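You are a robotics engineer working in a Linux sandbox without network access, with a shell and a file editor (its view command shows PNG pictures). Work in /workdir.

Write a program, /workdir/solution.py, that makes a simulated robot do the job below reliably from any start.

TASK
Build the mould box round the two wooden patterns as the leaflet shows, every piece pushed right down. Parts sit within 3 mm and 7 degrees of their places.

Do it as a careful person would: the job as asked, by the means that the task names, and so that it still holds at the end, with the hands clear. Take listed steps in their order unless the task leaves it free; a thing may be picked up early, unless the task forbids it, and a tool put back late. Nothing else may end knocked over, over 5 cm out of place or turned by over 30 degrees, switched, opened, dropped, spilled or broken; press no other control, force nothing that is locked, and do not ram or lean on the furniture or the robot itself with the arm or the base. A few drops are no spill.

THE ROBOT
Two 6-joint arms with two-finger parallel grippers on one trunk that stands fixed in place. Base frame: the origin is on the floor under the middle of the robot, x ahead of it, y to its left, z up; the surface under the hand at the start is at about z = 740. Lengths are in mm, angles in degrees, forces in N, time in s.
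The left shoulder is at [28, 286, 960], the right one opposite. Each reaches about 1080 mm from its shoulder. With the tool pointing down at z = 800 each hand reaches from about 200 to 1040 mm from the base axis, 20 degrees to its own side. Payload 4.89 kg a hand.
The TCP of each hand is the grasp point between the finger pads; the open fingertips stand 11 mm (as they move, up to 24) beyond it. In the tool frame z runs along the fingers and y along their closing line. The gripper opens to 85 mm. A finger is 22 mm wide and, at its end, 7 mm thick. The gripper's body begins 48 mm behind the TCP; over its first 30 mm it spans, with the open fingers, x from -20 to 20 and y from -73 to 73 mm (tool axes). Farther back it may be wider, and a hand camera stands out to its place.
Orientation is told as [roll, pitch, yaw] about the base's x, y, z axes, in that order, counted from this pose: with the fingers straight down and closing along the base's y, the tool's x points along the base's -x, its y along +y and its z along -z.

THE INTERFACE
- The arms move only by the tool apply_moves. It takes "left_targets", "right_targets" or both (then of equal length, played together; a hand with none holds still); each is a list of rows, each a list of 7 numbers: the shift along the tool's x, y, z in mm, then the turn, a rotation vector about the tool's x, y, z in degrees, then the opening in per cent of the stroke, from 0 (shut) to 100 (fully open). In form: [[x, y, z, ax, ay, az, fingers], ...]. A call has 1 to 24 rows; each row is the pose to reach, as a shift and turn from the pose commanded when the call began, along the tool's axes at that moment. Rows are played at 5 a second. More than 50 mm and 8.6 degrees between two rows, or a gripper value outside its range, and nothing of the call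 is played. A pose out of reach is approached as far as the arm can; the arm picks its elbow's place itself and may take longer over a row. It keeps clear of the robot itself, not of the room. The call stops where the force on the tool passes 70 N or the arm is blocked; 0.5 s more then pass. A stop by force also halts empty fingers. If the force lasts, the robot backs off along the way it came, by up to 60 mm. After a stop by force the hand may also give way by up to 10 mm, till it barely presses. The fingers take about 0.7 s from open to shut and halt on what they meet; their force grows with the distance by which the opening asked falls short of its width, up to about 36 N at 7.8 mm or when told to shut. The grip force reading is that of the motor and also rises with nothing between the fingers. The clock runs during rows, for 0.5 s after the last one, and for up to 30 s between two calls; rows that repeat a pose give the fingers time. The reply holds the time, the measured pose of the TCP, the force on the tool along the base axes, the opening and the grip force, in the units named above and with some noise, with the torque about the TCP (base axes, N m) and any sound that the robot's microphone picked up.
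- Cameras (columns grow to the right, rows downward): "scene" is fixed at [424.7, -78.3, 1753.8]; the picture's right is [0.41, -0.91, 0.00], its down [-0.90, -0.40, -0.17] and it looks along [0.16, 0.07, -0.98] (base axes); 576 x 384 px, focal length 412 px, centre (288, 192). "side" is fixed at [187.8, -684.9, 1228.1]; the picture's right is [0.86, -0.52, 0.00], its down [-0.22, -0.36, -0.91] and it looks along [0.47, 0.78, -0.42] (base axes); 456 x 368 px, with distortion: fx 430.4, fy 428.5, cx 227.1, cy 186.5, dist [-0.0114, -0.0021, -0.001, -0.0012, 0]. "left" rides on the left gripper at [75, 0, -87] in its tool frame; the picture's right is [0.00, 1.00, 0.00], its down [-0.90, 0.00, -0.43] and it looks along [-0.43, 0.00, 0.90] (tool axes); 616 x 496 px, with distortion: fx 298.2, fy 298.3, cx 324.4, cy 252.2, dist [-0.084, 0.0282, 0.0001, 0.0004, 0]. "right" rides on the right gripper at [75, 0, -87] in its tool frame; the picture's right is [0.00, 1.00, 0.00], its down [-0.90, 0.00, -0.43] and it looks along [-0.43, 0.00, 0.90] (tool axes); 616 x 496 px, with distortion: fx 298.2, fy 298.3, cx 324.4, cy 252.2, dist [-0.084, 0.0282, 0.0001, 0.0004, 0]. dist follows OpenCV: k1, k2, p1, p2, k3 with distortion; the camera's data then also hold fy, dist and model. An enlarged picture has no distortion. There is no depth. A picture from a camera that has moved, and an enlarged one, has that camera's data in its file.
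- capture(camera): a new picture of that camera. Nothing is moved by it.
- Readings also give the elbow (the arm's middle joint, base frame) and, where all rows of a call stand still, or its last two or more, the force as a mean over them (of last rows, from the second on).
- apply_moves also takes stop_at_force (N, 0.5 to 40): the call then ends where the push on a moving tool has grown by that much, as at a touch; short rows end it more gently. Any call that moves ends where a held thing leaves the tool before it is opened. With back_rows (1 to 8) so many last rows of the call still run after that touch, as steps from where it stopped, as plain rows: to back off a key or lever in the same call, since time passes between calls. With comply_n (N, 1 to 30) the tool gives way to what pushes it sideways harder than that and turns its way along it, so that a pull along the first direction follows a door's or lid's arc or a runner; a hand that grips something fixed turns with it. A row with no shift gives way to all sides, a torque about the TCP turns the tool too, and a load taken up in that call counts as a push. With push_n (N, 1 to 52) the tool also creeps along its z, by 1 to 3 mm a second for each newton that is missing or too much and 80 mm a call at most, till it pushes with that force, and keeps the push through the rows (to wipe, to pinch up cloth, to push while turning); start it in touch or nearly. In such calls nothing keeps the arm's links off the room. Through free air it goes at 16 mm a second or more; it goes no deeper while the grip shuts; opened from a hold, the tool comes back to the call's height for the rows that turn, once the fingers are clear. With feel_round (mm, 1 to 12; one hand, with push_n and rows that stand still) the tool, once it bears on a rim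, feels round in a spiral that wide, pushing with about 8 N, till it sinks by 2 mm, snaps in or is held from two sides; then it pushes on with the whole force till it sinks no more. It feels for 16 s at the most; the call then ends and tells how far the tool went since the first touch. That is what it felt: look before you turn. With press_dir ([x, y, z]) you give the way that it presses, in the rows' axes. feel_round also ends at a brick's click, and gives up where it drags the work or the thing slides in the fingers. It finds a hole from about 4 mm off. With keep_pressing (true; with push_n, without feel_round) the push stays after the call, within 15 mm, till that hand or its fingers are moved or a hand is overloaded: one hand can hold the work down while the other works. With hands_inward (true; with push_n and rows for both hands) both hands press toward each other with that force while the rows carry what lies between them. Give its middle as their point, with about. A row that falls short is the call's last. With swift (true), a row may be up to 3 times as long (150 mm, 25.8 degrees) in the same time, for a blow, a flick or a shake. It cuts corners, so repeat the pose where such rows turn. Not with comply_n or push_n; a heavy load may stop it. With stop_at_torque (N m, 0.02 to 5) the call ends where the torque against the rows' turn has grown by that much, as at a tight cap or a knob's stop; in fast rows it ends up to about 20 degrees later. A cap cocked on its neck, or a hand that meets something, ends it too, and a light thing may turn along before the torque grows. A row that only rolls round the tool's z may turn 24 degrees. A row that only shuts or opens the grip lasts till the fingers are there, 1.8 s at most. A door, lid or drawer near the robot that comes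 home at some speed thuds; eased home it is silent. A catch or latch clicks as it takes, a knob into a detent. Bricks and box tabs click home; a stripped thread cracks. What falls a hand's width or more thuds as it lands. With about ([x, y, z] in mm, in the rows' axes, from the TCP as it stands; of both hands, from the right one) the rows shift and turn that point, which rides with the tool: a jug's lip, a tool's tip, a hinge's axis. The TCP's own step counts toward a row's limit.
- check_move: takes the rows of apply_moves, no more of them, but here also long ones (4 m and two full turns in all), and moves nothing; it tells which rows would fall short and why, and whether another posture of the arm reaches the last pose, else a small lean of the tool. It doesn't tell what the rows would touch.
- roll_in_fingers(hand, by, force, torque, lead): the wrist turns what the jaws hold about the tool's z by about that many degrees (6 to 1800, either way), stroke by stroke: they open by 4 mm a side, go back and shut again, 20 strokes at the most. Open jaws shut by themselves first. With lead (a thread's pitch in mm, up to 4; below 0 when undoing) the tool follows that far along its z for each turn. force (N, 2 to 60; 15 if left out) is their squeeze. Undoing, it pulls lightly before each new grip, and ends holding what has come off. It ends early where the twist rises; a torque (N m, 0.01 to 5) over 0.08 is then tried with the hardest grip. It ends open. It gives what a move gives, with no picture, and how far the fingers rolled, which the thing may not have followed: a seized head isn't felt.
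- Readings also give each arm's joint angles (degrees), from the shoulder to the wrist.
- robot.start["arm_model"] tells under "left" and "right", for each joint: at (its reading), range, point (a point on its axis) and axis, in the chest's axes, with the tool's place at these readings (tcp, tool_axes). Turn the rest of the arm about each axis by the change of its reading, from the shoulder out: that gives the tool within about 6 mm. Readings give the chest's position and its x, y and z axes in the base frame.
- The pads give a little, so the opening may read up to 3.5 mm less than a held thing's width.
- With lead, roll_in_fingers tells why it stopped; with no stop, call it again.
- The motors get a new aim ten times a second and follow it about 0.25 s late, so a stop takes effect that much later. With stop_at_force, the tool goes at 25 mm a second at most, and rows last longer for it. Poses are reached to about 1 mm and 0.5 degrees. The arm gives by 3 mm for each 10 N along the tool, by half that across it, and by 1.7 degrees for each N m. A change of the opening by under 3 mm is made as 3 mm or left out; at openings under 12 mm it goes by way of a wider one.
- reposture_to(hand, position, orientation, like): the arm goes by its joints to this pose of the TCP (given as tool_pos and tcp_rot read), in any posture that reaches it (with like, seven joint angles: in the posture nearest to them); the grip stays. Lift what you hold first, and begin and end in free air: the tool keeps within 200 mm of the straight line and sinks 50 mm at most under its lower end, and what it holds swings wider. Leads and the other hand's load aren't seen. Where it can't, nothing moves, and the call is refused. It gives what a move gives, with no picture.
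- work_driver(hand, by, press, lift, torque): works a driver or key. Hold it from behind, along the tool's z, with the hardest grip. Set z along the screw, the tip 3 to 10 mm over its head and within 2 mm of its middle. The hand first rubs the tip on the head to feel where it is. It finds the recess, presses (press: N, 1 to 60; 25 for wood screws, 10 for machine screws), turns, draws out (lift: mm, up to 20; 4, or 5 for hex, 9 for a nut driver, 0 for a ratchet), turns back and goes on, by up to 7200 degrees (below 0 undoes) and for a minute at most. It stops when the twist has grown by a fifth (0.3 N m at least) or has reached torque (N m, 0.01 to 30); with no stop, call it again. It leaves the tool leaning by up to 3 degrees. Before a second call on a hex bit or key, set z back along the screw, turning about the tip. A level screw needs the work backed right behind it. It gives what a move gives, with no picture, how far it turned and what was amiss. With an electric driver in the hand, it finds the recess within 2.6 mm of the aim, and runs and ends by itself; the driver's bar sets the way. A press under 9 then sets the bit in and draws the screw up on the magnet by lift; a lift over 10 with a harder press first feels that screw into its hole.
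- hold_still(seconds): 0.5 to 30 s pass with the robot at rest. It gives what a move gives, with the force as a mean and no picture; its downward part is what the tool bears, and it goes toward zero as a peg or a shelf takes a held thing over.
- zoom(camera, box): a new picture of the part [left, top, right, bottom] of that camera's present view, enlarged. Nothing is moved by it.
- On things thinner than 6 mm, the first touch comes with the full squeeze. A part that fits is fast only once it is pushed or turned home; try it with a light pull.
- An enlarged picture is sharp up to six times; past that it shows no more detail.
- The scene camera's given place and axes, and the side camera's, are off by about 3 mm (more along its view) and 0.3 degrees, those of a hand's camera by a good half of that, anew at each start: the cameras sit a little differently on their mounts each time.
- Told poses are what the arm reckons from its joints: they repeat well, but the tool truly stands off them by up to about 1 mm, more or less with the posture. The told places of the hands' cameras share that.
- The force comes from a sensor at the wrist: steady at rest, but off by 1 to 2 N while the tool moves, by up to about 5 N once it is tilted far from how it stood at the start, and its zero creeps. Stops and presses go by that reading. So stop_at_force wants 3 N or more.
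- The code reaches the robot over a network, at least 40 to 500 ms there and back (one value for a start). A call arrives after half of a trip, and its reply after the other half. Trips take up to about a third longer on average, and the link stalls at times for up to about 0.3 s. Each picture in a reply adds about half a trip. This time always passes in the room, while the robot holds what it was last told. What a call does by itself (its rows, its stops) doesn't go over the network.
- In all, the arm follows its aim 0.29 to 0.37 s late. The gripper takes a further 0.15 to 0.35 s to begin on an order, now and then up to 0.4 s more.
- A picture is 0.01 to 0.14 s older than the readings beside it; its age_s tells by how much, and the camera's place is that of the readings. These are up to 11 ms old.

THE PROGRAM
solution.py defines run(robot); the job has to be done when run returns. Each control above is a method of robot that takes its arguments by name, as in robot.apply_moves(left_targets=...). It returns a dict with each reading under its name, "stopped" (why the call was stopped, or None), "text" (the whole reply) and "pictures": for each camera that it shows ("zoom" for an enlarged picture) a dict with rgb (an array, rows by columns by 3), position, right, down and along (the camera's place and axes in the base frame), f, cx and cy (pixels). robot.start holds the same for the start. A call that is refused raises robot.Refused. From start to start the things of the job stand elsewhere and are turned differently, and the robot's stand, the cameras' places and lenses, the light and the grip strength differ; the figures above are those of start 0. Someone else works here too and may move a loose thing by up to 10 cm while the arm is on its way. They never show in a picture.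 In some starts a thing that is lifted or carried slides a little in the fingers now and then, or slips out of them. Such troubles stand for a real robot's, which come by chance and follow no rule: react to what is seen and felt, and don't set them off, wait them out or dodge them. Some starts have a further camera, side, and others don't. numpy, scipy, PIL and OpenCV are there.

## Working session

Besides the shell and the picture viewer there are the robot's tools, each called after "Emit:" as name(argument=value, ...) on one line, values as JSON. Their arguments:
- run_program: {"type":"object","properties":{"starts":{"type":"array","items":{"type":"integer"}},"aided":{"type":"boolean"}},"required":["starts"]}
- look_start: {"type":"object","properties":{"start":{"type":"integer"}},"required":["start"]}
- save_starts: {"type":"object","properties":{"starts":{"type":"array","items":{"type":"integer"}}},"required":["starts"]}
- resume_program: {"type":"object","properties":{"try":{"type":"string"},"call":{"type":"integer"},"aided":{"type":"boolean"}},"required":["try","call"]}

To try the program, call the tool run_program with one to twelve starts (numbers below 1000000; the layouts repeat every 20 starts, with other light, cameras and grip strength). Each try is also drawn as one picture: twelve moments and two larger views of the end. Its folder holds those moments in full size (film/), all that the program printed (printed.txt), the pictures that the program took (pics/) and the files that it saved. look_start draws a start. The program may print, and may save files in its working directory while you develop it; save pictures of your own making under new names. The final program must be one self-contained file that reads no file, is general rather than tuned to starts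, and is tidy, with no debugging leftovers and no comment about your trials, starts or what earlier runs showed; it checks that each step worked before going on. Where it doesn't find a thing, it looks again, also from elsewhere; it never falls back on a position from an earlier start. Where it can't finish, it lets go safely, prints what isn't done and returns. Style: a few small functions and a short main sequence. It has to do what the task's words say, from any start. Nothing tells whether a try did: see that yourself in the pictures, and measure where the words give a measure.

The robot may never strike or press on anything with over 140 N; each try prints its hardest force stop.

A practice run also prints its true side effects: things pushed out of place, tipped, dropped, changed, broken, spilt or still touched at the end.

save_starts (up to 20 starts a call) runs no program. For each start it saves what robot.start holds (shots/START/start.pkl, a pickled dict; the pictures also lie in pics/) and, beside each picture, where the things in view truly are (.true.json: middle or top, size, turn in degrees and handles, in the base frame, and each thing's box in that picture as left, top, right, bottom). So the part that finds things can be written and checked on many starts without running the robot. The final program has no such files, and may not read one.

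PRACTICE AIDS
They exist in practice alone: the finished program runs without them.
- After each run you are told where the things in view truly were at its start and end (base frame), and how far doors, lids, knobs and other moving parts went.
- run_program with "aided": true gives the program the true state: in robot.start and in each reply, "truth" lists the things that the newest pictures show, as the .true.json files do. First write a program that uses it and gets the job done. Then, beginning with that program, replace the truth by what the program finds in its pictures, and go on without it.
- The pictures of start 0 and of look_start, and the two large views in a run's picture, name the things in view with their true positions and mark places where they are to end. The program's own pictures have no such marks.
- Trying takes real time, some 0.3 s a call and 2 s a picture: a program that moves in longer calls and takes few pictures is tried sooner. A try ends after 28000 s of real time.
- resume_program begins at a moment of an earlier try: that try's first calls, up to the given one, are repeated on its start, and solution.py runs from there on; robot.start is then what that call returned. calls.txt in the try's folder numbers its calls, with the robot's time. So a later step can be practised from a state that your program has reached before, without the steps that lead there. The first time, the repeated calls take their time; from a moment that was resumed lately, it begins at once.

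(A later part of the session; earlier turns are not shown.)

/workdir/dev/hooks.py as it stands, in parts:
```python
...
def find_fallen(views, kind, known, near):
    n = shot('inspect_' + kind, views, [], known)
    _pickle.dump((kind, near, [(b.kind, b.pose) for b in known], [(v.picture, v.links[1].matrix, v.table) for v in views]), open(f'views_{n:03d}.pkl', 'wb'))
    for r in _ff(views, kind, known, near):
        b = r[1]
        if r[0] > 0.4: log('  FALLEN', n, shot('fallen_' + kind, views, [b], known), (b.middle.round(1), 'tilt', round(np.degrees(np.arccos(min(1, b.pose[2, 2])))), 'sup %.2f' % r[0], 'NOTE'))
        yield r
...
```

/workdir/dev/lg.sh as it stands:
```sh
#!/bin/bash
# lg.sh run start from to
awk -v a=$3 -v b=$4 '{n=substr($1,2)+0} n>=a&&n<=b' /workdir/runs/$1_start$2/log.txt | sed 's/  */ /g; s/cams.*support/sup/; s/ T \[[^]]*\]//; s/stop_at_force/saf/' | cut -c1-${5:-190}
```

Emit:
run_program(starts=[200,201,202,203,204,205,206,207,208,209,210,211])

```text
start 200: the program ran to its end; ended at 762 s after 475 calls; force stops 0; side effects: none; picture: runs/027_start200/film.png
truly, at the start (base frame, mm): mould box base middle [640.0, 27.0, 758.0], turned -84.0 degrees; bottle pattern middle [468.0, 259.0, 770.0], turned -3.0 degrees; skittle pattern middle [570.0, 216.0, 770.0], turned -24.0 degrees; long wall middle [661.0, 267.0, 785.0], turned -60.0 degrees; long wall middle [703.0, 290.0, 785.0], turned -60.0 degrees; cross wall middle [660.0, -202.0, 781.0], turned 35.0 degrees; cross wall middle [687.0, -240.0, 781.0], turned 35.0 degrees; cross wall middle [713.0, -278.0, 781.0], turned 35.0 degrees; hold-down bar middle [449.0, 121.0, 751.0], turned 25.0 degrees; corner lock middle [516.0, -76.0, 751.0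], turned 41.0 degrees; corner lock middle [557.0, -171.0, 751.0], turned 24.0 degrees; corner lock middle [488.0, 3.0, 751.0], turned -56.0 degrees; corner lock middle [478.0, -223.0, 751.0], turned -82.0 degrees; cross wall rack middle [687.0, -240.0, 751.0], turned -55.0 degrees; long wall rack middle [682.0, 278.0, 751.0], turned -60.0 degrees; leaflet middle [929.0, -18.0, 873.0], turned -91.0 degrees
truly, at the end (base frame, mm): mould box base middle [640.0, 27.0, 758.0], turned -84.0 degrees; bottle pattern middle [637.0, 57.0, 796.0], turned -7.0 degrees; skittle pattern middle [644.0, -3.0, 796.0], turned -8.0 degrees; long wall middle [673.0, 30.0, 797.0], turned -84.0 degrees; long wall middle [608.0, 23.0, 797.0], turned -84.0 degrees; cross wall middle [647.0, -33.0, 801.0], turned 6.0 degrees; cross wall middle [641.0, 27.0, 801.0], turned 6.0 degrees; cross wall middle [635.0, 86.0, 801.0], turned 6.0 degrees; hold-down bar middle [640.0, 27.0, 837.0], turned -84.0 degrees; corner lock middle [680.0, -29.0, 835.0], turned 6.0 degrees; corner lock middle [603.0, 83.0, 835.0], turned 6.0 degrees; corner lock middle [667.0, 90.0, 835.0], turned 6.0 degrees; corner lock middle [615.0, -36.0, 835.0], turned -84.0 degrees

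start 201: the program ran to its end; ended at 719 s after 472 calls; force stops 0; side effects: none; picture: runs/027_start201/film.png
truly, at the start (base frame, mm): mould box base middle [543.0, 18.0, 758.0], turned 5.0 degrees; bottle pattern middle [316.0, 109.0, 770.0], turned -19.0 degrees; skittle pattern middle [376.0, 231.0, 770.0], turned -117.0 degrees; long wall middle [498.0, 258.0, 785.0], turned -105.0 degrees; long wall middle [544.0, 245.0, 785.0], turned -105.0 degrees; cross wall middle [455.0, -131.0, 781.0], turned -28.0 degrees; cross wall middle [433.0, -171.0, 781.0], turned -28.0 degrees; cross wall middle [412.0, -212.0, 781.0], turned -28.0 degrees; hold-down bar middle [317.0, -48.0, 751.0], turned -180.0 degrees; corner lock middle [565.0, -330.0, 751.0], turned 146.0 degrees; corner lock middle [452.0, -307.0, 751.0], turned -132.0 degrees; corner lock middle [563.0, -129.0, 751.0], turned -102.0 degrees; corner lock middle [358.0, -350.0, 751.0], turned -119.0 degrees; long wall rack middle [521.0, 252.0, 751.0], turned -105.0 degrees; leaflet middle [808.0, 28.0, 873.0], turned -84.0 degrees; folding rule middle [883.0, -425.0, 757.0], turned -78.0 degrees
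truly, at the end (base frame, mm): mould box base middle [543.0, 18.0, 758.0], turned 5.0 degrees; bottle pattern middle [572.0, 20.0, 796.0], turned -15.0 degrees; skittle pattern middle [513.0, 16.0, 796.0], turned -121.0 degrees; long wall middle [540.0, 51.0, 797.0], turned 5.0 degrees; long wall middle [546.0, -15.0, 797.0], turned 5.0 degrees; cross wall middle [603.0, 23.0, 801.0], turned 95.0 degrees; cross wall middle [543.0, 18.0, 801.0], turned 95.0 degrees; cross wall middle [483.0, 13.0, 801.0], turned 95.0 degrees; hold-down bar middle [543.0, 19.0, 837.0], turned -175.0 degrees; corner lock middle [605.0, -9.0, 835.0], turned -175.0 degrees; corner lock middle [600.0, 56.0, 835.0], turned -85.0 degrees; corner lock middle [486.0, -19.0, 836.0], turned 5.0 degrees; corner lock middle [480.0, 45.0, 835.0], turned -85.0 degrees

start 202: the program ran to its end; ended at 732 s after 493 calls; force stops 0; side effects: none; picture: runs/027_start202/film.png
truly, at the start (base frame, mm): mould box base middle [485.0, 66.0, 758.0], turned 87.0 degrees; bottle pattern middle [272.0, 252.0, 770.0], turned -49.0 degrees; skittle pattern middle [293.0, 374.0, 770.0], turned -78.0 degrees; long wall middle [416.0, 341.0, 785.0], turned -70.0 degrees; long wall middle [461.0, 358.0, 785.0], turned -70.0 degrees; cross wall middle [412.0, -169.0, 781.0], turned -1.0 degrees; cross wall middle [411.0, -215.0, 781.0], turned -1.0 degrees; cross wall middle [411.0, -261.0, 781.0], turned -1.0 degrees; hold-down bar middle [462.0, -91.0, 751.0], turned -179.0 degrees; corner lock middle [492.0, -144.0, 751.0], turned 3.0 degrees; corner lock middle [281.0, 33.0, 751.0], turned 62.0 degrees; corner lock middle [267.0, -117.0, 751.0], turned -85.0 degrees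; corner lock middle [606.0, -163.0, 751.0], turned 165.0 degrees; leaflet middle [738.0, 110.0, 873.0], turned -85.0 degrees; long wall rack middle [439.0, 349.0, 751.0], turned -70.0 degrees; folding rule middle [818.0, -393.0, 757.0], turned -81.0 degrees
truly, at the end (base frame, mm): mould box base middle [485.0, 66.0, 758.0], turned 87.0 degrees; bottle pattern middle [487.0, 96.0, 796.0], turned -49.0 degrees; skittle pattern middle [483.0, 36.0, 796.0], turned -77.0 degrees; long wall middle [518.0, 64.0, 797.0], turned -93.0 degrees; long wall middle [452.0, 68.0, 797.0], turned -93.0 degrees; cross wall middle [485.0, 66.0, 801.0], turned -3.0 degrees; cross wall middle [482.0, 6.0, 801.0], turned -3.0 degrees; cross wall middle [489.0, 126.0, 801.0], turned -4.0 degrees; hold-down bar middle [484.0, 66.0, 837.0], turned -94.0 degrees; corner lock middle [515.0, 4.0, 835.0], turned -3.0 degrees; corner lock middle [448.0, 8.0, 835.0], turned 86.0 degrees; corner lock middle [456.0, 128.0, 835.0], turned -94.0 degrees; corner lock middle [522.0, 124.0, 835.0], turned 177.0 degrees; long wall rack middle [438.0, 349.0, 751.0], turned -69.0 degrees

start 203: the program ran to its end; ended at 1097 s after 667 calls; force stops 0; side effects: none; picture: runs/027_start203/film.png
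truly, at the start (base frame, mm): mould box base middle [554.0, 129.0, 758.0], turned -87.0 degrees; bottle pattern middle [351.0, 241.0, 770.0], turned -179.0 degrees; skittle pattern middle [341.0, 321.0, 770.0], turned -7.0 degrees; long wall middle [489.0, 365.0, 785.0], turned -95.0 degrees; long wall middle [537.0, 360.0, 785.0], turned -95.0 degrees; cross wall middle [553.0, -99.0, 781.0], turned 23.0 degrees; cross wall middle [571.0, -141.0, 781.0], turned 23.0 degrees; cross wall middle [589.0, -183.0, 781.0], turned 23.0 degrees; hold-down bar middle [375.0, 100.0, 751.0], turned 25.0 degrees; corner lock middle [457.0, -230.0, 751.0], turned 0.0 degrees; corner lock middle [542.0, -17.0, 751.0], turned -142.0 degrees; corner lock middle [474.0, -137.0, 751.0], turned -83.0 degrees; corner lock middle [677.0, -196.0, 751.0], turned -91.0 degrees; long wall rack middle [513.0, 362.0, 751.0], turned -95.0 degrees; cross wall rack middle [571.0, -141.0, 751.0], turned -67.0 degrees; leaflet middle [820.0, 102.0, 873.0], turned -87.0 degrees
truly, at the end (base frame, mm): mould box base middle [554.0, 129.0, 758.0], turned -87.0 degrees; bottle pattern middle [553.0, 159.0, 796.0], turned -169.0 degrees; skittle pattern middle [557.0, 99.0, 796.0], turned -13.0 degrees; long wall middle [522.0, 127.0, 797.0], turned -87.0 degrees; long wall middle [588.0, 131.0, 797.0], turned -87.0 degrees; cross wall middle [558.0, 70.0, 801.0], turned 3.0 degrees; cross wall middle [555.0, 129.0, 801.0], turned 3.0 degrees; cross wall middle [551.0, 189.0, 801.0], turned 3.0 degrees; hold-down bar middle [555.0, 130.0, 837.0], turned -87.0 degrees; corner lock middle [592.0, 72.0, 835.0], turned 3.0 degrees; corner lock middle [526.0, 68.0, 835.0], turned -86.0 degrees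; corner lock middle [519.0, 188.0, 835.0], turned -87.0 degrees; corner lock middle [585.0, 191.0, 835.0], turned -87.0 degrees; long wall rack middle [514.0, 362.0, 751.0], turned -95.0 degrees
Trying again, as the skittle is not in the fingers.
Trying again, as the skittle is no longer there.
Trying again, as the bar is not in the fingers.

start 204: the program ran to its end; ended at 846 s after 493 calls; force stops 0; side effects: none; picture: runs/027_start204/film.png
truly, at the start (base frame, mm): mould box base middle [482.0, 98.0, 758.0], turned 13.0 degrees; bottle pattern middle [265.0, 333.0, 770.0], turned -81.0 degrees; skittle pattern middle [346.0, 369.0, 770.0], turned -118.0 degrees; long wall middle [523.0, 318.0, 785.0], turned -77.0 degrees; long wall middle [570.0, 329.0, 785.0], turned -77.0 degrees; cross wall middle [530.0, -134.0, 781.0], turned 3.0 degrees; cross wall middle [532.0, -180.0, 781.0], turned 3.0 degrees; cross wall middle [534.0, -226.0, 781.0], turned 3.0 degrees; hold-down bar middle [357.0, -116.0, 751.0], turned 110.0 degrees; corner lock middle [491.0, -51.0, 751.0], turned -108.0 degrees; corner lock middle [278.0, 110.0, 751.0], turned 120.0 degrees; corner lock middle [451.0, -283.0, 751.0], turned 8.0 degrees; corner lock middle [444.0, -64.0, 751.0], turned 168.0 degrees; long wall rack middle [546.0, 324.0, 751.0], turned -77.0 degrees; cross wall rack middle [532.0, -180.0, 751.0], turned -87.0 degrees; leaflet middle [808.0, 32.0, 873.0], turned -83.0 degrees
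truly, at the end (base frame, mm): mould box base middle [482.0, 98.0, 758.0], turned 13.0 degrees; bottle pattern middle [511.0, 105.0, 796.0], turned -71.0 degrees; skittle pattern middle [453.0, 91.0, 796.0], turned -122.0 degrees; long wall middle [474.0, 130.0, 797.0], turned 13.0 degrees; long wall middle [489.0, 66.0, 797.0], turned 13.0 degrees; cross wall middle [482.0, 99.0, 801.0], turned 103.0 degrees; cross wall middle [540.0, 112.0, 801.0], turned 103.0 degrees; cross wall middle [423.0, 85.0, 801.0], turned 103.0 degrees; hold-down bar middle [482.0, 99.0, 837.0], turned 13.0 degrees; corner lock middle [533.0, 145.0, 835.0], turned 13.0 degrees; corner lock middle [431.0, 53.0, 835.0], turned 103.0 degrees; corner lock middle [416.0, 117.0, 835.0], turned 103.0 degrees; corner lock middle [548.0, 80.0, 835.0], turned -77.0 degrees; long wall rack middle [549.0, 324.0, 751.0], turned -77.0 degrees

start 205: the program ran to its end; ended at 802 s after 468 calls; force stops 0; side effects: none; picture: runs/027_start205/film.png
truly, at the start (base frame, mm): mould box base middle [605.0, -9.0, 758.0], turned -5.0 degrees; bottle pattern middle [415.0, 150.0, 770.0], turned 86.0 degrees; skittle pattern middle [454.0, 279.0, 770.0], turned -103.0 degrees; long wall middle [545.0, 229.0, 785.0], turned -102.0 degrees; long wall middle [592.0, 219.0, 785.0], turned -102.0 degrees; cross wall middle [492.0, -168.0, 781.0], turned 1.0 degrees; cross wall middle [493.0, -214.0, 781.0], turned 1.0 degrees; cross wall middle [494.0, -260.0, 781.0], turned 1.0 degrees; hold-down bar middle [390.0, 37.0, 751.0], turned 176.0 degrees; corner lock middle [477.0, 185.0, 751.0], turned -23.0 degrees; corner lock middle [489.0, -375.0, 751.0], turned 108.0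 degrees; corner lock middle [445.0, -70.0, 751.0], turned 38.0 degrees; corner lock middle [629.0, -333.0, 751.0], turned 169.0 degrees; long wall rack middle [568.0, 224.0, 751.0], turned -102.0 degrees; cross wall rack middle [493.0, -214.0, 751.0], turned -89.0 degrees; leaflet middle [891.0, 88.0, 873.0], turned -83.0 degrees
truly, at the end (base frame, mm): mould box base middle [605.0, -9.0, 758.0], turned -5.0 degrees; bottle pattern middle [575.0, -6.0, 796.0], turned 89.0 degrees; skittle pattern middle [635.0, -12.0, 796.0], turned -123.0 degrees; long wall middle [602.0, -42.0, 797.0], turned -5.0 degrees; long wall middle [608.0, 24.0, 797.0], turned -5.0 degrees; cross wall middle [605.0, -9.0, 801.0], turned 84.0 degrees; cross wall middle [665.0, -15.0, 801.0], turned 85.0 degrees; cross wall middle [546.0, -4.0, 801.0], turned 85.0 degrees; hold-down bar middle [605.0, -9.0, 837.0], turned 175.0 degrees; corner lock middle [669.0, 18.0, 835.0], turned -95.0 degrees; corner lock middle [549.0, 29.0, 835.0], turned 175.0 degrees; corner lock middle [543.0, -36.0, 835.0], turned 85.0 degrees; corner lock middle [663.0, -47.0, 835.0], turned -96.0 degrees

start 206: the program ran to its end; ended at 748 s after 469 calls; force stops 0; side effects: none; picture: runs/027_start206/film.png
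truly, at the start (base frame, mm): mould box base middle [646.0, 7.0, 758.0], turned -104.0 degrees; bottle pattern middle [549.0, 274.0, 770.0], turned -2.0 degrees; skittle pattern middle [570.0, 353.0, 770.0], turned 55.0 degrees; long wall middle [673.0, 318.0, 785.0], turned -112.0 degrees; long wall middle [717.0, 300.0, 785.0], turned -112.0 degrees; cross wall middle [631.0, -186.0, 781.0], turned -18.0 degrees; cross wall middle [617.0, -230.0, 781.0], turned -18.0 degrees; cross wall middle [603.0, -274.0, 781.0], turned -18.0 degrees; hold-down bar middle [478.0, 58.0, 751.0], turned -70.0 degrees; corner lock middle [490.0, -306.0, 751.0], turned -105.0 degrees; corner lock middle [789.0, -241.0, 751.0], turned 89.0 degrees; corner lock middle [438.0, -107.0, 751.0], turned -85.0 degrees; corner lock middle [859.0, -191.0, 751.0], turned -17.0 degrees; cross wall rack middle [617.0, -230.0, 751.0], turned -108.0 degrees; long wall rack middle [695.0, 309.0, 751.0], turned -112.0 degrees
truly, at the end (base frame, mm): mould box base middle [646.0, 7.0, 758.0], turned -104.0 degrees; bottle pattern middle [653.0, 36.0, 796.0], turned 16.0 degrees; skittle pattern middle [639.0, -22.0, 796.0], turned 61.0 degrees; long wall middle [614.0, 15.0, 797.0], turned -104.0 degrees; long wall middle [678.0, -1.0, 797.0], turned -104.0 degrees; cross wall middle [632.0, -51.0, 801.0], turned -14.0 degrees; cross wall middle [661.0, 65.0, 801.0], turned -14.0 degrees; cross wall middle [646.0, 7.0, 801.0], turned -14.0 degrees; hold-down bar middle [647.0, 7.0, 837.0], turned -104.0 degrees; corner lock middle [693.0, 57.0, 835.0], turned -104.0 degrees; corner lock middle [664.0, -59.0, 835.0], turned 76.0 degrees; corner lock middle [600.0, -43.0, 835.0], turned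 -104.0 degrees; corner lock middle [629.0, 73.0, 835.0], turned -14.0 degrees

start 207: the program ran to its end; ended at 772 s after 468 calls; force stops 0; side effects: none; picture: runs/027_start207/film.png
truly, at the start (base frame, mm): mould box base middle [568.0, -99.0, 758.0], turned -96.0 degrees; bottle pattern middle [513.0, 84.0, 770.0], turned -53.0 degrees; skittle pattern middle [419.0, 78.0, 770.0], turned 50.0 degrees; long wall middle [639.0, 146.0, 785.0], turned -85.0 degrees; long wall middle [686.0, 151.0, 785.0], turned -85.0 degrees; cross wall middle [508.0, -292.0, 781.0], turned -22.0 degrees; cross wall middle [492.0, -335.0, 781.0], turned -22.0 degrees; cross wall middle [475.0, -377.0, 781.0], turned -22.0 degrees; hold-down bar middle [701.0, -235.0, 751.0], turned -120.0 degrees; corner lock middle [443.0, -83.0, 751.0], turned 82.0 degrees; corner lock middle [423.0, -3.0, 751.0], turned -112.0 degrees; corner lock middle [370.0, -371.0, 751.0], turned 176.0 degrees; corner lock middle [577.0, -355.0, 751.0], turned -103.0 degrees; long wall rack middle [662.0, 149.0, 751.0], turned -85.0 degrees; cross wall rack middle [492.0, -335.0, 751.0], turned -112.0 degrees; leaflet middle [897.0, -57.0, 873.0], turned -90.0 degrees
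truly, at the end (base frame, mm): mould box base middle [568.0, -99.0, 758.0], turned -96.0 degrees; bottle pattern middle [571.0, -69.0, 796.0], turned -60.0 degrees; skittle pattern middle [565.0, -129.0, 796.0], turned 37.0 degrees; long wall middle [536.0, -96.0, 797.0], turned -96.0 degrees; long wall middle [601.0, -102.0, 797.0], turned -96.0 degrees; cross wall middle [574.0, -39.0, 801.0], turned -6.0 degrees; cross wall middle [562.0, -159.0, 801.0], turned -6.0 degrees; cross wall middle [568.0, -99.0, 801.0], turned -6.0 degrees; hold-down bar middle [569.0, -99.0, 837.0], turned -96.0 degrees; corner lock middle [595.0, -162.0, 835.0], turned 84.0 degrees; corner lock middle [530.0, -155.0, 835.0], turned 174.0 degrees; corner lock middle [608.0, -43.0, 835.0], turned 174.0 degrees; corner lock middle [542.0, -36.0, 835.0], turned -96.0 degrees; cross wall rack middle [491.0, -335.0, 751.0], turned -111.0 degrees

start 208: the program ran to its end; ended at 754 s after 468 calls; force stops 0; side effects: none; picture: runs/027_start208/film.png
truly, at the start (base frame, mm): mould box base middle [601.0, 57.0, 758.0], turned 50.0 degrees; bottle pattern middle [367.0, 232.0, 770.0], turned 31.0 degrees; skittle pattern middle [439.0, 213.0, 770.0], turned -1.0 degrees; long wall middle [595.0, 327.0, 785.0], turned -79.0 degrees; long wall middle [642.0, 336.0, 785.0], turned -79.0 degrees; cross wall middle [719.0, -141.0, 781.0], turned -1.0 degrees; cross wall middle [718.0, -187.0, 781.0], turned -1.0 degrees; cross wall middle [717.0, -233.0, 781.0], turned -1.0 degrees; hold-down bar middle [392.0, 9.0, 751.0], turned -120.0 degrees; corner lock middle [348.0, 160.0, 751.0], turned 20.0 degrees; corner lock middle [429.0, -294.0, 751.0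], turned 179.0 degrees; corner lock middle [370.0, -101.0, 751.0], turned 178.0 degrees; corner lock middle [613.0, -125.0, 751.0], turned 34.0 degrees; cross wall rack middle [718.0, -187.0, 751.0], turned -91.0 degrees; long wall rack middle [619.0, 331.0, 751.0], turned -79.0 degrees
truly, at the end (base frame, mm): mould box base middle [601.0, 57.0, 758.0], turned 50.0 degrees; bottle pattern middle [621.0, 80.0, 796.0], turned 17.0 degrees; skittle pattern middle [582.0, 34.0, 796.0], turned 2.0 degrees; long wall middle [576.0, 79.0, 797.0], turned 50.0 degrees; long wall middle [627.0, 36.0, 797.0], turned 50.0 degrees; cross wall middle [563.0, 11.0, 801.0], turned -41.0 degrees; cross wall middle [601.0, 58.0, 801.0], turned -41.0 degrees; cross wall middle [640.0, 103.0, 801.0], turned -40.0 degrees; hold-down bar middle [601.0, 58.0, 837.0], turned -130.0 degrees; corner lock middle [615.0, 125.0, 835.0], turned -40.0 degrees; corner lock middle [588.0, -10.0, 835.0], turned 139.0 degrees; corner lock middle [665.0, 82.0, 836.0], turned 140.0 degrees; corner lock middle [537.0, 33.0, 835.0], turned -41.0 degrees

start 209: the program ran to its end; ended at 747 s after 466 calls; force stops 0; side effects: none; picture: runs/027_start209/film.png
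truly, at the start (base frame, mm): mould box base middle [538.0, -7.0, 758.0], turned -83.0 degrees; bottle pattern middle [540.0, 160.0, 770.0], turned 44.0 degrees; skittle pattern middle [333.0, 268.0, 770.0], turned -48.0 degrees; long wall middle [489.0, 275.0, 785.0], turned -70.0 degrees; long wall middle [534.0, 292.0, 785.0], turned -70.0 degrees; cross wall middle [529.0, -196.0, 781.0], turned -27.0 degrees; cross wall middle [508.0, -237.0, 781.0], turned -27.0 degrees; cross wall middle [487.0, -278.0, 781.0], turned -27.0 degrees; hold-down bar middle [351.0, 105.0, 751.0], turned 76.0 degrees; corner lock middle [392.0, -75.0, 751.0], turned -136.0 degrees; corner lock middle [404.0, -231.0, 751.0], turned 6.0 degrees; corner lock middle [691.0, -36.0, 751.0], turned -66.0 degrees; corner lock middle [722.0, -334.0, 751.0], turned -9.0 degrees; cross wall rack middle [508.0, -237.0, 751.0], turned -117.0 degrees; long wall rack middle [512.0, 284.0, 751.0], turned -70.0 degrees; leaflet middle [850.0, 43.0, 873.0], turned -86.0 degrees
truly, at the end (base frame, mm): mould box base middle [538.0, -7.0, 758.0], turned -83.0 degrees; bottle pattern middle [534.0, 23.0, 796.0], turned 32.0 degrees; skittle pattern middle [541.0, -37.0, 796.0], turned -36.0 degrees; long wall middle [505.0, -11.0, 797.0], turned -83.0 degrees; long wall middle [570.0, -3.0, 797.0], turned -83.0 degrees; cross wall middle [545.0, -66.0, 801.0], turned 7.0 degrees; cross wall middle [538.0, -7.0, 801.0], turned 8.0 degrees; cross wall middle [530.0, 53.0, 801.0], turned 7.0 degrees; hold-down bar middle [538.0, -6.0, 837.0], turned 97.0 degrees; corner lock middle [498.0, 49.0, 835.0], turned -173.0 degrees; corner lock middle [513.0, -70.0, 835.0], turned 7.0 degrees; corner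 lock middle [578.0, -62.0, 835.0], turned -83.0 degrees; corner lock middle [563.0, 57.0, 835.0], turned 7.0 degrees

start 210: the program ran to its end; ended at 1021 s after 545 calls; force stops 0; side effects: none; picture: runs/027_start210/film.png
truly, at the start (base frame, mm): mould box base middle [525.0, 17.0, 758.0], turned -95.0 degrees; bottle pattern middle [460.0, 192.0, 770.0], turned -90.0 degrees; skittle pattern middle [452.0, 258.0, 770.0], turned -160.0 degrees; long wall middle [570.0, 250.0, 785.0], turned -78.0 degrees; long wall middle [617.0, 260.0, 785.0], turned -78.0 degrees; cross wall middle [607.0, -219.0, 781.0], turned -16.0 degrees; cross wall middle [594.0, -264.0, 781.0], turned -16.0 degrees; cross wall middle [581.0, -308.0, 781.0], turned -16.0 degrees; hold-down bar middle [375.0, 115.0, 751.0], turned 55.0 degrees; corner lock middle [549.0, -157.0, 751.0], turned -7.0 degrees; corner lock middle [436.0, -134.0, 751.0], turned -105.0 degrees; corner lock middle [457.0, -330.0, 751.0], turned 52.0 degrees; corner lock middle [304.0, -105.0, 751.0], turned -166.0 degrees; long wall rack middle [593.0, 255.0, 751.0], turned -78.0 degrees; cross wall rack middle [594.0, -264.0, 751.0], turned -106.0 degrees; leaflet middle [828.0, -9.0, 873.0], turned -93.0 degrees
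truly, at the end (base frame, mm): mould box base middle [525.0, 17.0, 758.0], turned -95.0 degrees; bottle pattern middle [527.0, 47.0, 796.0], turned -97.0 degrees; skittle pattern middle [522.0, -13.0, 796.0], turned -33.0 degrees; long wall middle [493.0, 20.0, 797.0], turned -95.0 degrees; long wall middle [558.0, 14.0, 797.0], turned -95.0 degrees; cross wall middle [520.0, -43.0, 801.0], turned -5.0 degrees; cross wall middle [531.0, 77.0, 801.0], turned -5.0 degrees; cross wall middle [525.0, 17.0, 801.0], turned -6.0 degrees; hold-down bar middle [525.0, 17.0, 837.0], turned -95.0 degrees; corner lock middle [552.0, -46.0, 835.0], turned -5.0 degrees; corner lock middle [487.0, -40.0, 835.0], turned -95.0 degrees; corner lock middle [563.0, 74.0, 835.0], turned -5.0 degrees; corner lock middle [499.0, 80.0, 835.0], turned 175.0 degrees
Trying again, as the skittle is not in the fingers.

start 211: the program ran to its end; ended at 950 s after 528 calls; force stops 0; side effects: none; picture: runs/027_start211/film.png
truly, at the start (base frame, mm): mould box base middle [508.0, 57.0, 758.0], turned -76.0 degrees; bottle pattern middle [317.0, 270.0, 770.0], turned 91.0 degrees; skittle pattern middle [371.0, 223.0, 770.0], turned 0.0 degrees; long wall middle [464.0, 291.0, 785.0], turned -93.0 degrees; long wall middle [511.0, 288.0, 785.0], turned -93.0 degrees; cross wall middle [502.0, -148.0, 781.0], turned -23.0 degrees; cross wall middle [485.0, -190.0, 781.0], turned -23.0 degrees; cross wall middle [467.0, -233.0, 781.0], turned -23.0 degrees; hold-down bar middle [325.0, -25.0, 751.0], turned -68.0 degrees; corner lock middle [348.0, 160.0, 751.0], turned -14.0 degrees; corner lock middle [348.0, -218.0, 751.0], turned -14.0 degrees; corner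 lock middle [321.0, -131.0, 751.0], turned -34.0 degrees; corner lock middle [334.0, -290.0, 751.0], turned 159.0 degrees; cross wall rack middle [485.0, -190.0, 751.0], turned -113.0 degrees; long wall rack middle [488.0, 290.0, 751.0], turned -93.0 degrees; leaflet middle [807.0, 94.0, 873.0], turned -99.0 degrees
truly, at the end (base frame, mm): mould box base middle [508.0, 57.0, 758.0], turned -76.0 degrees; bottle pattern middle [501.0, 85.0, 796.0], turned 118.0 degrees; skittle pattern middle [516.0, 28.0, 796.0], turned 6.0 degrees; long wall middle [541.0, 64.0, 797.0], turned -77.0 degrees; long wall middle [476.0, 49.0, 797.0], turned -77.0 degrees; cross wall middle [495.0, 115.0, 801.0], turned 14.0 degrees; cross wall middle [523.0, -2.0, 801.0], turned 14.0 degrees; cross wall middle [508.0, 57.0, 801.0], turned 14.0 degrees; hold-down bar middle [508.0, 56.0, 837.0], turned -77.0 degrees; corner lock middle [490.0, -9.0, 835.0], turned 14.0 degrees; corner lock middle [462.0, 107.0, 835.0], turned 14.0 degrees; corner lock middle [528.0, 123.0, 835.0], turned -76.0 degrees; corner lock middle [555.0, 6.0, 835.0], turned 104.0 degrees; long wall rack middle [488.0, 290.0, 751.0], turned -93.0 degrees
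Trying again, as the bar is not in the fingers.
```

```bash
cd /workdir; python3 dev/sum.py 027 | sed "s/, 'NOTE')//; s/array//" | cut -c1-150
```

```text
## 027_start200 [475 1401s] end feels  max off 1.48
     [336 944s lock insert again, off 1.47
     [380 1097s lock insert again, off 1.4
     [422 1239s lock insert again, off 1.48
## 027_start201 [472 1313s] end feels crll crll max off 1.62
     [72 132s skittle insert again, off 1.62
     [77 145s skittle insert again, off 1.39
     [378 1044s lock dbg 118 hold [ 0.34  0.06  0.34  0.02 -2.05 -0.05] sup [0.98 1.   0.95 0.98]
     [452 1237s lock dbg 133 hold [ 0.49  0.09  0.37 -0.14 -1.82  0.14] sup [0.98 0.93 0.92 0.98]
     [457 1258s lock insert again, off 1.38
## 027_start202 [493 1298s] end feels  max off 2.12
     [205 468s cross wall dbg 53 hold [-0.37 -0.08 -5.6   0.   -0.89 -0.04] sup [0.91 1.   0.86 0.88]
     [363 935s lock insert again, off 2.12
## 027_start203 [667 1802s] end feels crll crll max off 1.4
     [56 97s] TROUBLE in carry the skittle is not in the fingers | skittle
     [93 183s] FALLEN 20 22 (([339.4, 322.5, 769.9]), 'tilt', 0, 'sup 0.86' | skittle
     [102 201s skittle took dbg 23 sup 0.01
     [102 201s] TROUBLE in pick the skittle is no longer there | skittle
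     [139 292s] FALLEN 26 28 (([318.1, 242.6, 769.7]), 'tilt', 0, 'sup 0.88' | skittle
     [381 1040s] TROUBLE in carry the bar is not in the fingers | bar
     [407 1143s] FALLEN 103 105 (([373. , 101.4, 752.4]), 'tilt', 1, 'sup 0.83' | bar
     [407 1158s] FALLEN 103 108 (([373. , 101.4, 752.4]), 'tilt', 1, 'sup 0.83' | bar
     [407 1171s] FALLEN 103 109 (([373. , 101.4, 752.4]), 'tilt', 1, 'sup 0.83' | bar
     [407 1184s] FALLEN 103 110 (([373. , 101.4, 752.4]), 'tilt', 1, 'sup 0.83' | bar
     [476 1366s] FALLEN 114 116 (([ 921.5, -514.2, 869. ]), 'tilt', 45, 'sup 0.44' | bar
     [497 1436s bar dbg 118 hold [-4.36  0.29 -5.03  0.69 -0.23 -0.4 ] sup [0.97 0.55 0.64 0.81]
     [501 1450s bar dbg 119 hold [-0.03  0.09  0.1   0.83  0.12 -0.06] sup [0.98 1.   0.96 1.  ]
## 027_start204 [493 1467s] end feels crll crll max off 1.1
     [205 532s cross wall dbg 54 hold [-0.14 -0.15 -9.55 -0.24 -1.29 -0.2 ] sup [0.97 1.   0.89 0.97]
## 027_start205 [468 1402s] end feels crll max off 1.49
     [341 1014s lock insert again, off 1.49
## 027_start206 [469 1359s] end feels crll max off 1.96
     [412 1175s lock insert again, off 1.76
     [417 1201s lock insert again, off 1.96
## 027_start207 [468 1378s] end feels crll crll max off 1.13
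     [147 382s long wall insert again, off 7.64
     [152 407s long wall insert again, off 7.6
## 027_start208 [468 1364s] end feels crll crll max off 1.61
     [214 594s cross wall dbg 61 hold [ 0.18  0.15 -3.99  0.06 -0.5   0.22] sup [0.92 0.91 0.88 0.97]
     [334 973s lock dbg 90 hold [ 0.07  0.13 -2.34 -0.25 -2.69  0.19] sup [0.94 1.   0.96 0.98]
     [410 1195s lock dbg 107 hold [-1.22  0.16  0.39 -0.17 -1.82  0.2 ] sup [0.98 1.   0.99 0.96]
     [415 1217s lock insert again, off 1.61
## 027_start209 [466 1347s] end feels crll crll max off 1.37
     [377 1110s lock insert again, off 1.37
## 027_start210 [545 1689s] end feels crll crll max off 1.68
     [59 115s] TROUBLE in carry the skittle is not in the fingers | skittle
     [107 250s] FALLEN 18 20 (([494.1, 225.7, 754.9]), 'tilt', 98, 'sup 0.93' | skittle
     [122 299s] -- hand_over NOTE | skittle
     [296 958s cross wall dbg 68 hold [  0.4   -0.05 -10.45   0.08  -0.1    0.07] sup [0.94 0.96 0.91 0.98]
     [493 1539s lock insert again, off 1.68
## 027_start211 [528 1567s] end feels crll max off 3.63
     [26 53s bottle dbg 7 hold [-2.58  0.07  3.68 -0.02  0.31  0.03] sup [0.9  0.97 0.87 0.98]
     [100 258s long wall dbg 28 hold [-0.91 -0.07 -3.93 -0.03  0.45 -0.08] sup [0.94 0.95 0.92 0.96]
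     [284 875s] TROUBLE in carry the bar is not in the fingers | bar
     [310 924s] FALLEN 86 88 (([237.7, -53.7, 747.5]), 'tilt', 86, 'sup 0.86' | bar
     [326 972s] -- hand_over NOTE | bar
     [357 1109s bar insert again, off 2.87
     [362 1141s bar insert again, off 3.63
```

```bash
cd /workdir; dev/lg.sh 027 207 136 162 220; echo; dev/lg.sh 027 211 344 372 220
```

```text
[136 334s] r 11 [335.7, -263.1, 1002.9] [0.2, -19.9, 40.0] F [-0.7, -1.1, 0.0] gap 85.0 
[138 338s] measure 40 off 124.86 base [567.78 -97.87 739.9 -0.07 -0.03 -95.7 ] hold [ 1.87 0.29 0.54 0.04 -0.14 0.3 ] part-seat [ 1.72 1.34 123.87 0. -0.71 0.21] sup [0.94 0.96 0.92 0.97]
[139 343s] l 3 [534.4, -92.7, 956.7] [0.0, 0.1, -96.3] F [0.7, 0.2, -0.6] gap 5.9 
[140 356s] l 6 {'saf': 10} [534.6, -92.9, 847.2] [0.0, 0.2, -95.8] F [0.7, 0.3, 0.1] gap 5.9 
[140 356s] -- push_home 
[142 359s] measure 41 off 13.1 base [568.04 -97.33 739.93 -0.02 -0.1 -95.82] hold [ 1.53 0.21 0.23 -0.17 -0.12 0.14] part-seat [ 0.3 -0.51 12.83 -0.15 0.18 0.16] sup [0.97 0.97 0.94 0.99]
[142 359s] insert home [534.96 -92.41 834.36 0.16 0.02 -95.96]
[143 363s] l 1 {'saf': 20} [535.1, -91.7, 847.7] [0.0, 0.2, -95.8] F [0.2, 0.2, -0.5] gap 5.9 
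[144 369s] l 6 {'saf': 12} [534.8, -94.4, 838.0] [0.0, 0.3, -95.8] F [-0.3, -3.5, -1.6] gap 5.9 STOP row 6 (left hand): force 
[145 377s] l 6 {'saf': 28} [534.7, -94.1, 837.9] [0.2, -0.4, -95.8] F [-0.7, -3.8, 1.4] gap 5.9 STOP row 6 (left hand): force 
[147 382s] measure 42 off 7.64 base [568.14 -97.44 739.81 -0.03 -0.09 -95.79] hold [-1.26 0.22 0.57 -0.23 2.94 0.11] part-seat [-0.65 -0.14 3.98 0. 2.62 0.1 ] sup [0.98 0.98 0.96 0.97]
[147 382s] insert home [535.12 -91.3 833.88 0.2 -3.02 -95.9 ]
[148 388s] l 1 {'saf': 20} [535.1, -91.0, 841.2] [0.3, -3.0, -95.9] F [-0.9, -5.6, 1.6] gap 5.9 
[149 394s] l 4 {'saf': 12} [534.7, -92.7, 838.4] [0.3, -2.8, -95.9] F [-1.3, -5.3, 0.9] gap 5.9 STOP row 4 (left hand): force 
[150 403s] l 8 {'saf': 34} [535.0, -92.8, 836.9] [0.3, -3.4, -95.8] F [-0.9, -0.1, 0.9] gap 5.9 STOP row 8 (left hand): force 
[152 407s] measure 43 off 7.6 base [568.41 -97.48 739.8 -0.04 -0.08 -95.77] hold [-3.82 0.23 1.66 -0.43 5.9 0.13] part-seat [-0.63 -0.1 4. -0.1 2.58 0.11] sup [0.99 0.95 0.94 0.97]
[152 407s] insert home [535.25 -90.07 832.8 0.4 -5.98 -95.92]
[153 413s] l 1 {'saf': 20} [535.7, -90.6, 839.6] [0.2, -5.6, -95.8] F [-2.0, 0.8, -2.4] gap 5.9 
[154 420s] l 4 {'saf': 12} [535.5, -90.7, 833.4] [0.3, -5.8, -95.8] F [-2.5, 2.4, 6.7] gap 5.9 
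[155 430s] l 7 {'saf': 40} [535.9, -91.1, 827.6] [0.3, -6.1, -95.9] F [-9.5, 6.5, 37.8] gap 5.9 
[157 436s] measure 44 off 0.89 base [568.77 -97.57 739.78 0.02 -0.08 -95.81] hold [-4.15 0.14 7.51 -0.77 6.18 0.23] part-seat [ 0.15 0.14 0.64 -0.5 0.16 0.13] sup [0.94 0.98 0.97 0.95]
[158 443s] l 2 [537.1, -91.8, 827.7] [0.1, -6.1, -95.9] F [-0.2, -0.1, -0.3] gap 12.1 
[159 445s] l 2 {'saf': 20} [535.8, -85.4, 853.8] [0.5, -5.8, -95.9] F [0.3, 0.6, -0.5] gap 12.1 
[161 448s] measure 45 off 0.83 base [569.66 -97.43 739.81 -0.02 -0.07 -95.78] hold [ 0.09 -0.01 0.53 -0.84 0.17 0.18] part-seat [ 0.09 -0.01 0.53 -0.84 0.17 0.18] sup [0.96 1. 0.94 0.89]
[161 448s] === PICK cross wall [ 0. 0. 26.]
[161 448s] -- pick 
[162 452s] l 2 [536.2, -85.7, 900.4] [0.5, -5.8, -95.9] F [0.3, 0.6, 0.0] gap 12.1 

[344 1044s] l 9 [505.1, 67.1, 912.5] [0.1, -23.9, -76.5] F [0.4, 0.5, -0.1] gap 15.9 
[346 1052s] r 12 [375.4, -170.0, 1071.2] [-0.1, -19.9, 59.9] F [-0.7, 0.4, -0.1] gap 84.8 
[348 1057s] measure 91 off 56.71 base [508.22 56.65 739.15 -0.01 0.02 -76.58] hold [-0.69 -0.08 2.07 0.56 0.76 -0.26] part-seat [-1.93 -0.65 55.51 0.66 0.85 -0.14] sup [0.97 1. 0.97 0.98]
[349 1064s] l 3 [506.3, 65.7, 911.8] [-0.7, -24.8, -76.2] F [0.6, 0.4, 0.1] gap 15.9 
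[350 1071s] l 3 {'saf': 10} [506.5, 65.7, 871.2] [-0.6, -24.8, -76.2] F [0.4, -0.1, 0.4] gap 15.9 
[350 1071s] -- push_home 
[352 1076s] measure 92 off 14.74 base [508.22 56.7 739.11 0.03 0.02 -76.61] hold [-0.64 -0.11 2.32 0.22 0.79 -0.29] part-seat [ 0.36 0.08 14.64 -0.35 -0.04 -0.14] sup [1. 1. 0.97 1. ]
[352 1076s] insert home [506.14 65.96 856.56 -0.21 -24.76 -76.23]
[353 1081s] l 1 {'saf': 20} [506.3, 66.4, 871.2] [-0.2, -24.7, -76.0] F [0.1, -0.1, 0.4] gap 15.9 
[354 1091s] l 7 {'saf': 12} [506.6, 66.0, 859.6] [-0.1, -25.0, -76.2] F [1.3, 0.6, 0.7] gap 15.9 STOP row 7 (left hand): force 
[355 1102s] l 6 {'saf': 28} [506.6, 66.2, 859.5] [0.0, -25.1, -76.2] F [1.1, 0.8, 0.6] gap 15.9 STOP row 6 (left hand): force 
[357 1109s] measure 93 off 2.87 base [508.06 56.53 739.18 0.02 0.03 -76.65] hold [-0.69 -0.07 1.96 0.38 1.33 -0.2 ] part-seat [-0.11 0.85 2.56 0.36 0.2 0.26] sup [1. 1. 0.97 1. ]
[357 1109s] insert home [506.01 66.06 856.91 -0.4 -25.3 -76.28]
[358 1119s] l 1 {'saf': 20} [506.1, 66.1, 859.6] [-0.4, -25.1, -76.5] F [2.4, 1.7, -0.2] gap 15.9 
[359 1126s] l 3 {'saf': 12} [506.1, 66.2, 859.6] [-0.5, -25.2, -76.5] F [1.9, 0.4, 0.5] gap 15.9 STOP row 3 (left hand): force 
[360 1136s] l 7 {'saf': 34} [506.1, 66.2, 859.5] [-0.2, -25.1, -76.6] F [0.5, 0.5, 1.3] gap 15.9 STOP row 7 (left hand): force 
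[362 1141s] measure 94 off 3.63 base [508.1 56.4 739.17 0.03 0.02 -76.63] hold [-0.65 -0.1 1.98 0.37 1.9 -0.2 ] part-seat [-0.32 0.15 2.59 0.16 0.77 -0.25] sup [1. 1. 0.98 1. ]
[362 1141s] insert home [505.97 66.29 856.77 -0.38 -25.87 -76.27]
[363 1149s] l 1 {'saf': 20} [505.5, 66.5, 859.3] [-0.5, -25.4, -76.0] F [1.9, 1.2, -0.6] gap 15.9 
[364 1155s] l 3 {'saf': 12} [505.4, 66.7, 859.2] [-0.3, -25.9, -76.0] F [1.1, 0.5, 0.0] gap 15.9 STOP row 3 (left hand): force 
[365 1163s] l 8 {'saf': 40} [505.4, 66.8, 859.2] [-0.4, -26.0, -76.1] F [0.2, 0.9, 0.8] gap 15.9 STOP row 8 (left hand): force 
[367 1170s] measure 95 off 2.46 base [508.08 56.42 739.12 0.04 -0.01 -76.65] hold [-0.53 -0.12 1.77 0.48 1.87 -0.18] part-seat [-0.36 -0.4 2.29 0.08 -0.12 0.2 ] sup [0.99 1. 0.98 1. ]
[368 1180s] l 2 [505.4, 66.9, 859.1] [-0.8, -25.7, -75.8] F [0.5, 0.4, 0.0] gap 22.7 
[369 1184s] l 2 {'saf': 20} [501.0, 85.1, 899.3] [-0.8, -25.8, -75.8] F [0.9, -0.3, -1.0] gap 22.7 
[371 1188s] measure 96 off 2.16 base [507.89 56.28 739.11 0.03 0.02 -76.64] hold [ 0.17 -0.55 1.28 0.47 0.63 -0.22] part-seat [ 0.17 -0.55 1.28 0.47 0.63 -0.22] sup [1. 1. 0.98 1. ]
[371 1188s] === PICK lock [-60. 33. 84.]
[371 1188s] -- pick 
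[372 1190s] l 1 [500.7, 85.1, 905.6] [-0.8, -25.7, -75.8] F [0.7, 0.3, -1.0] gap 22.7 
```

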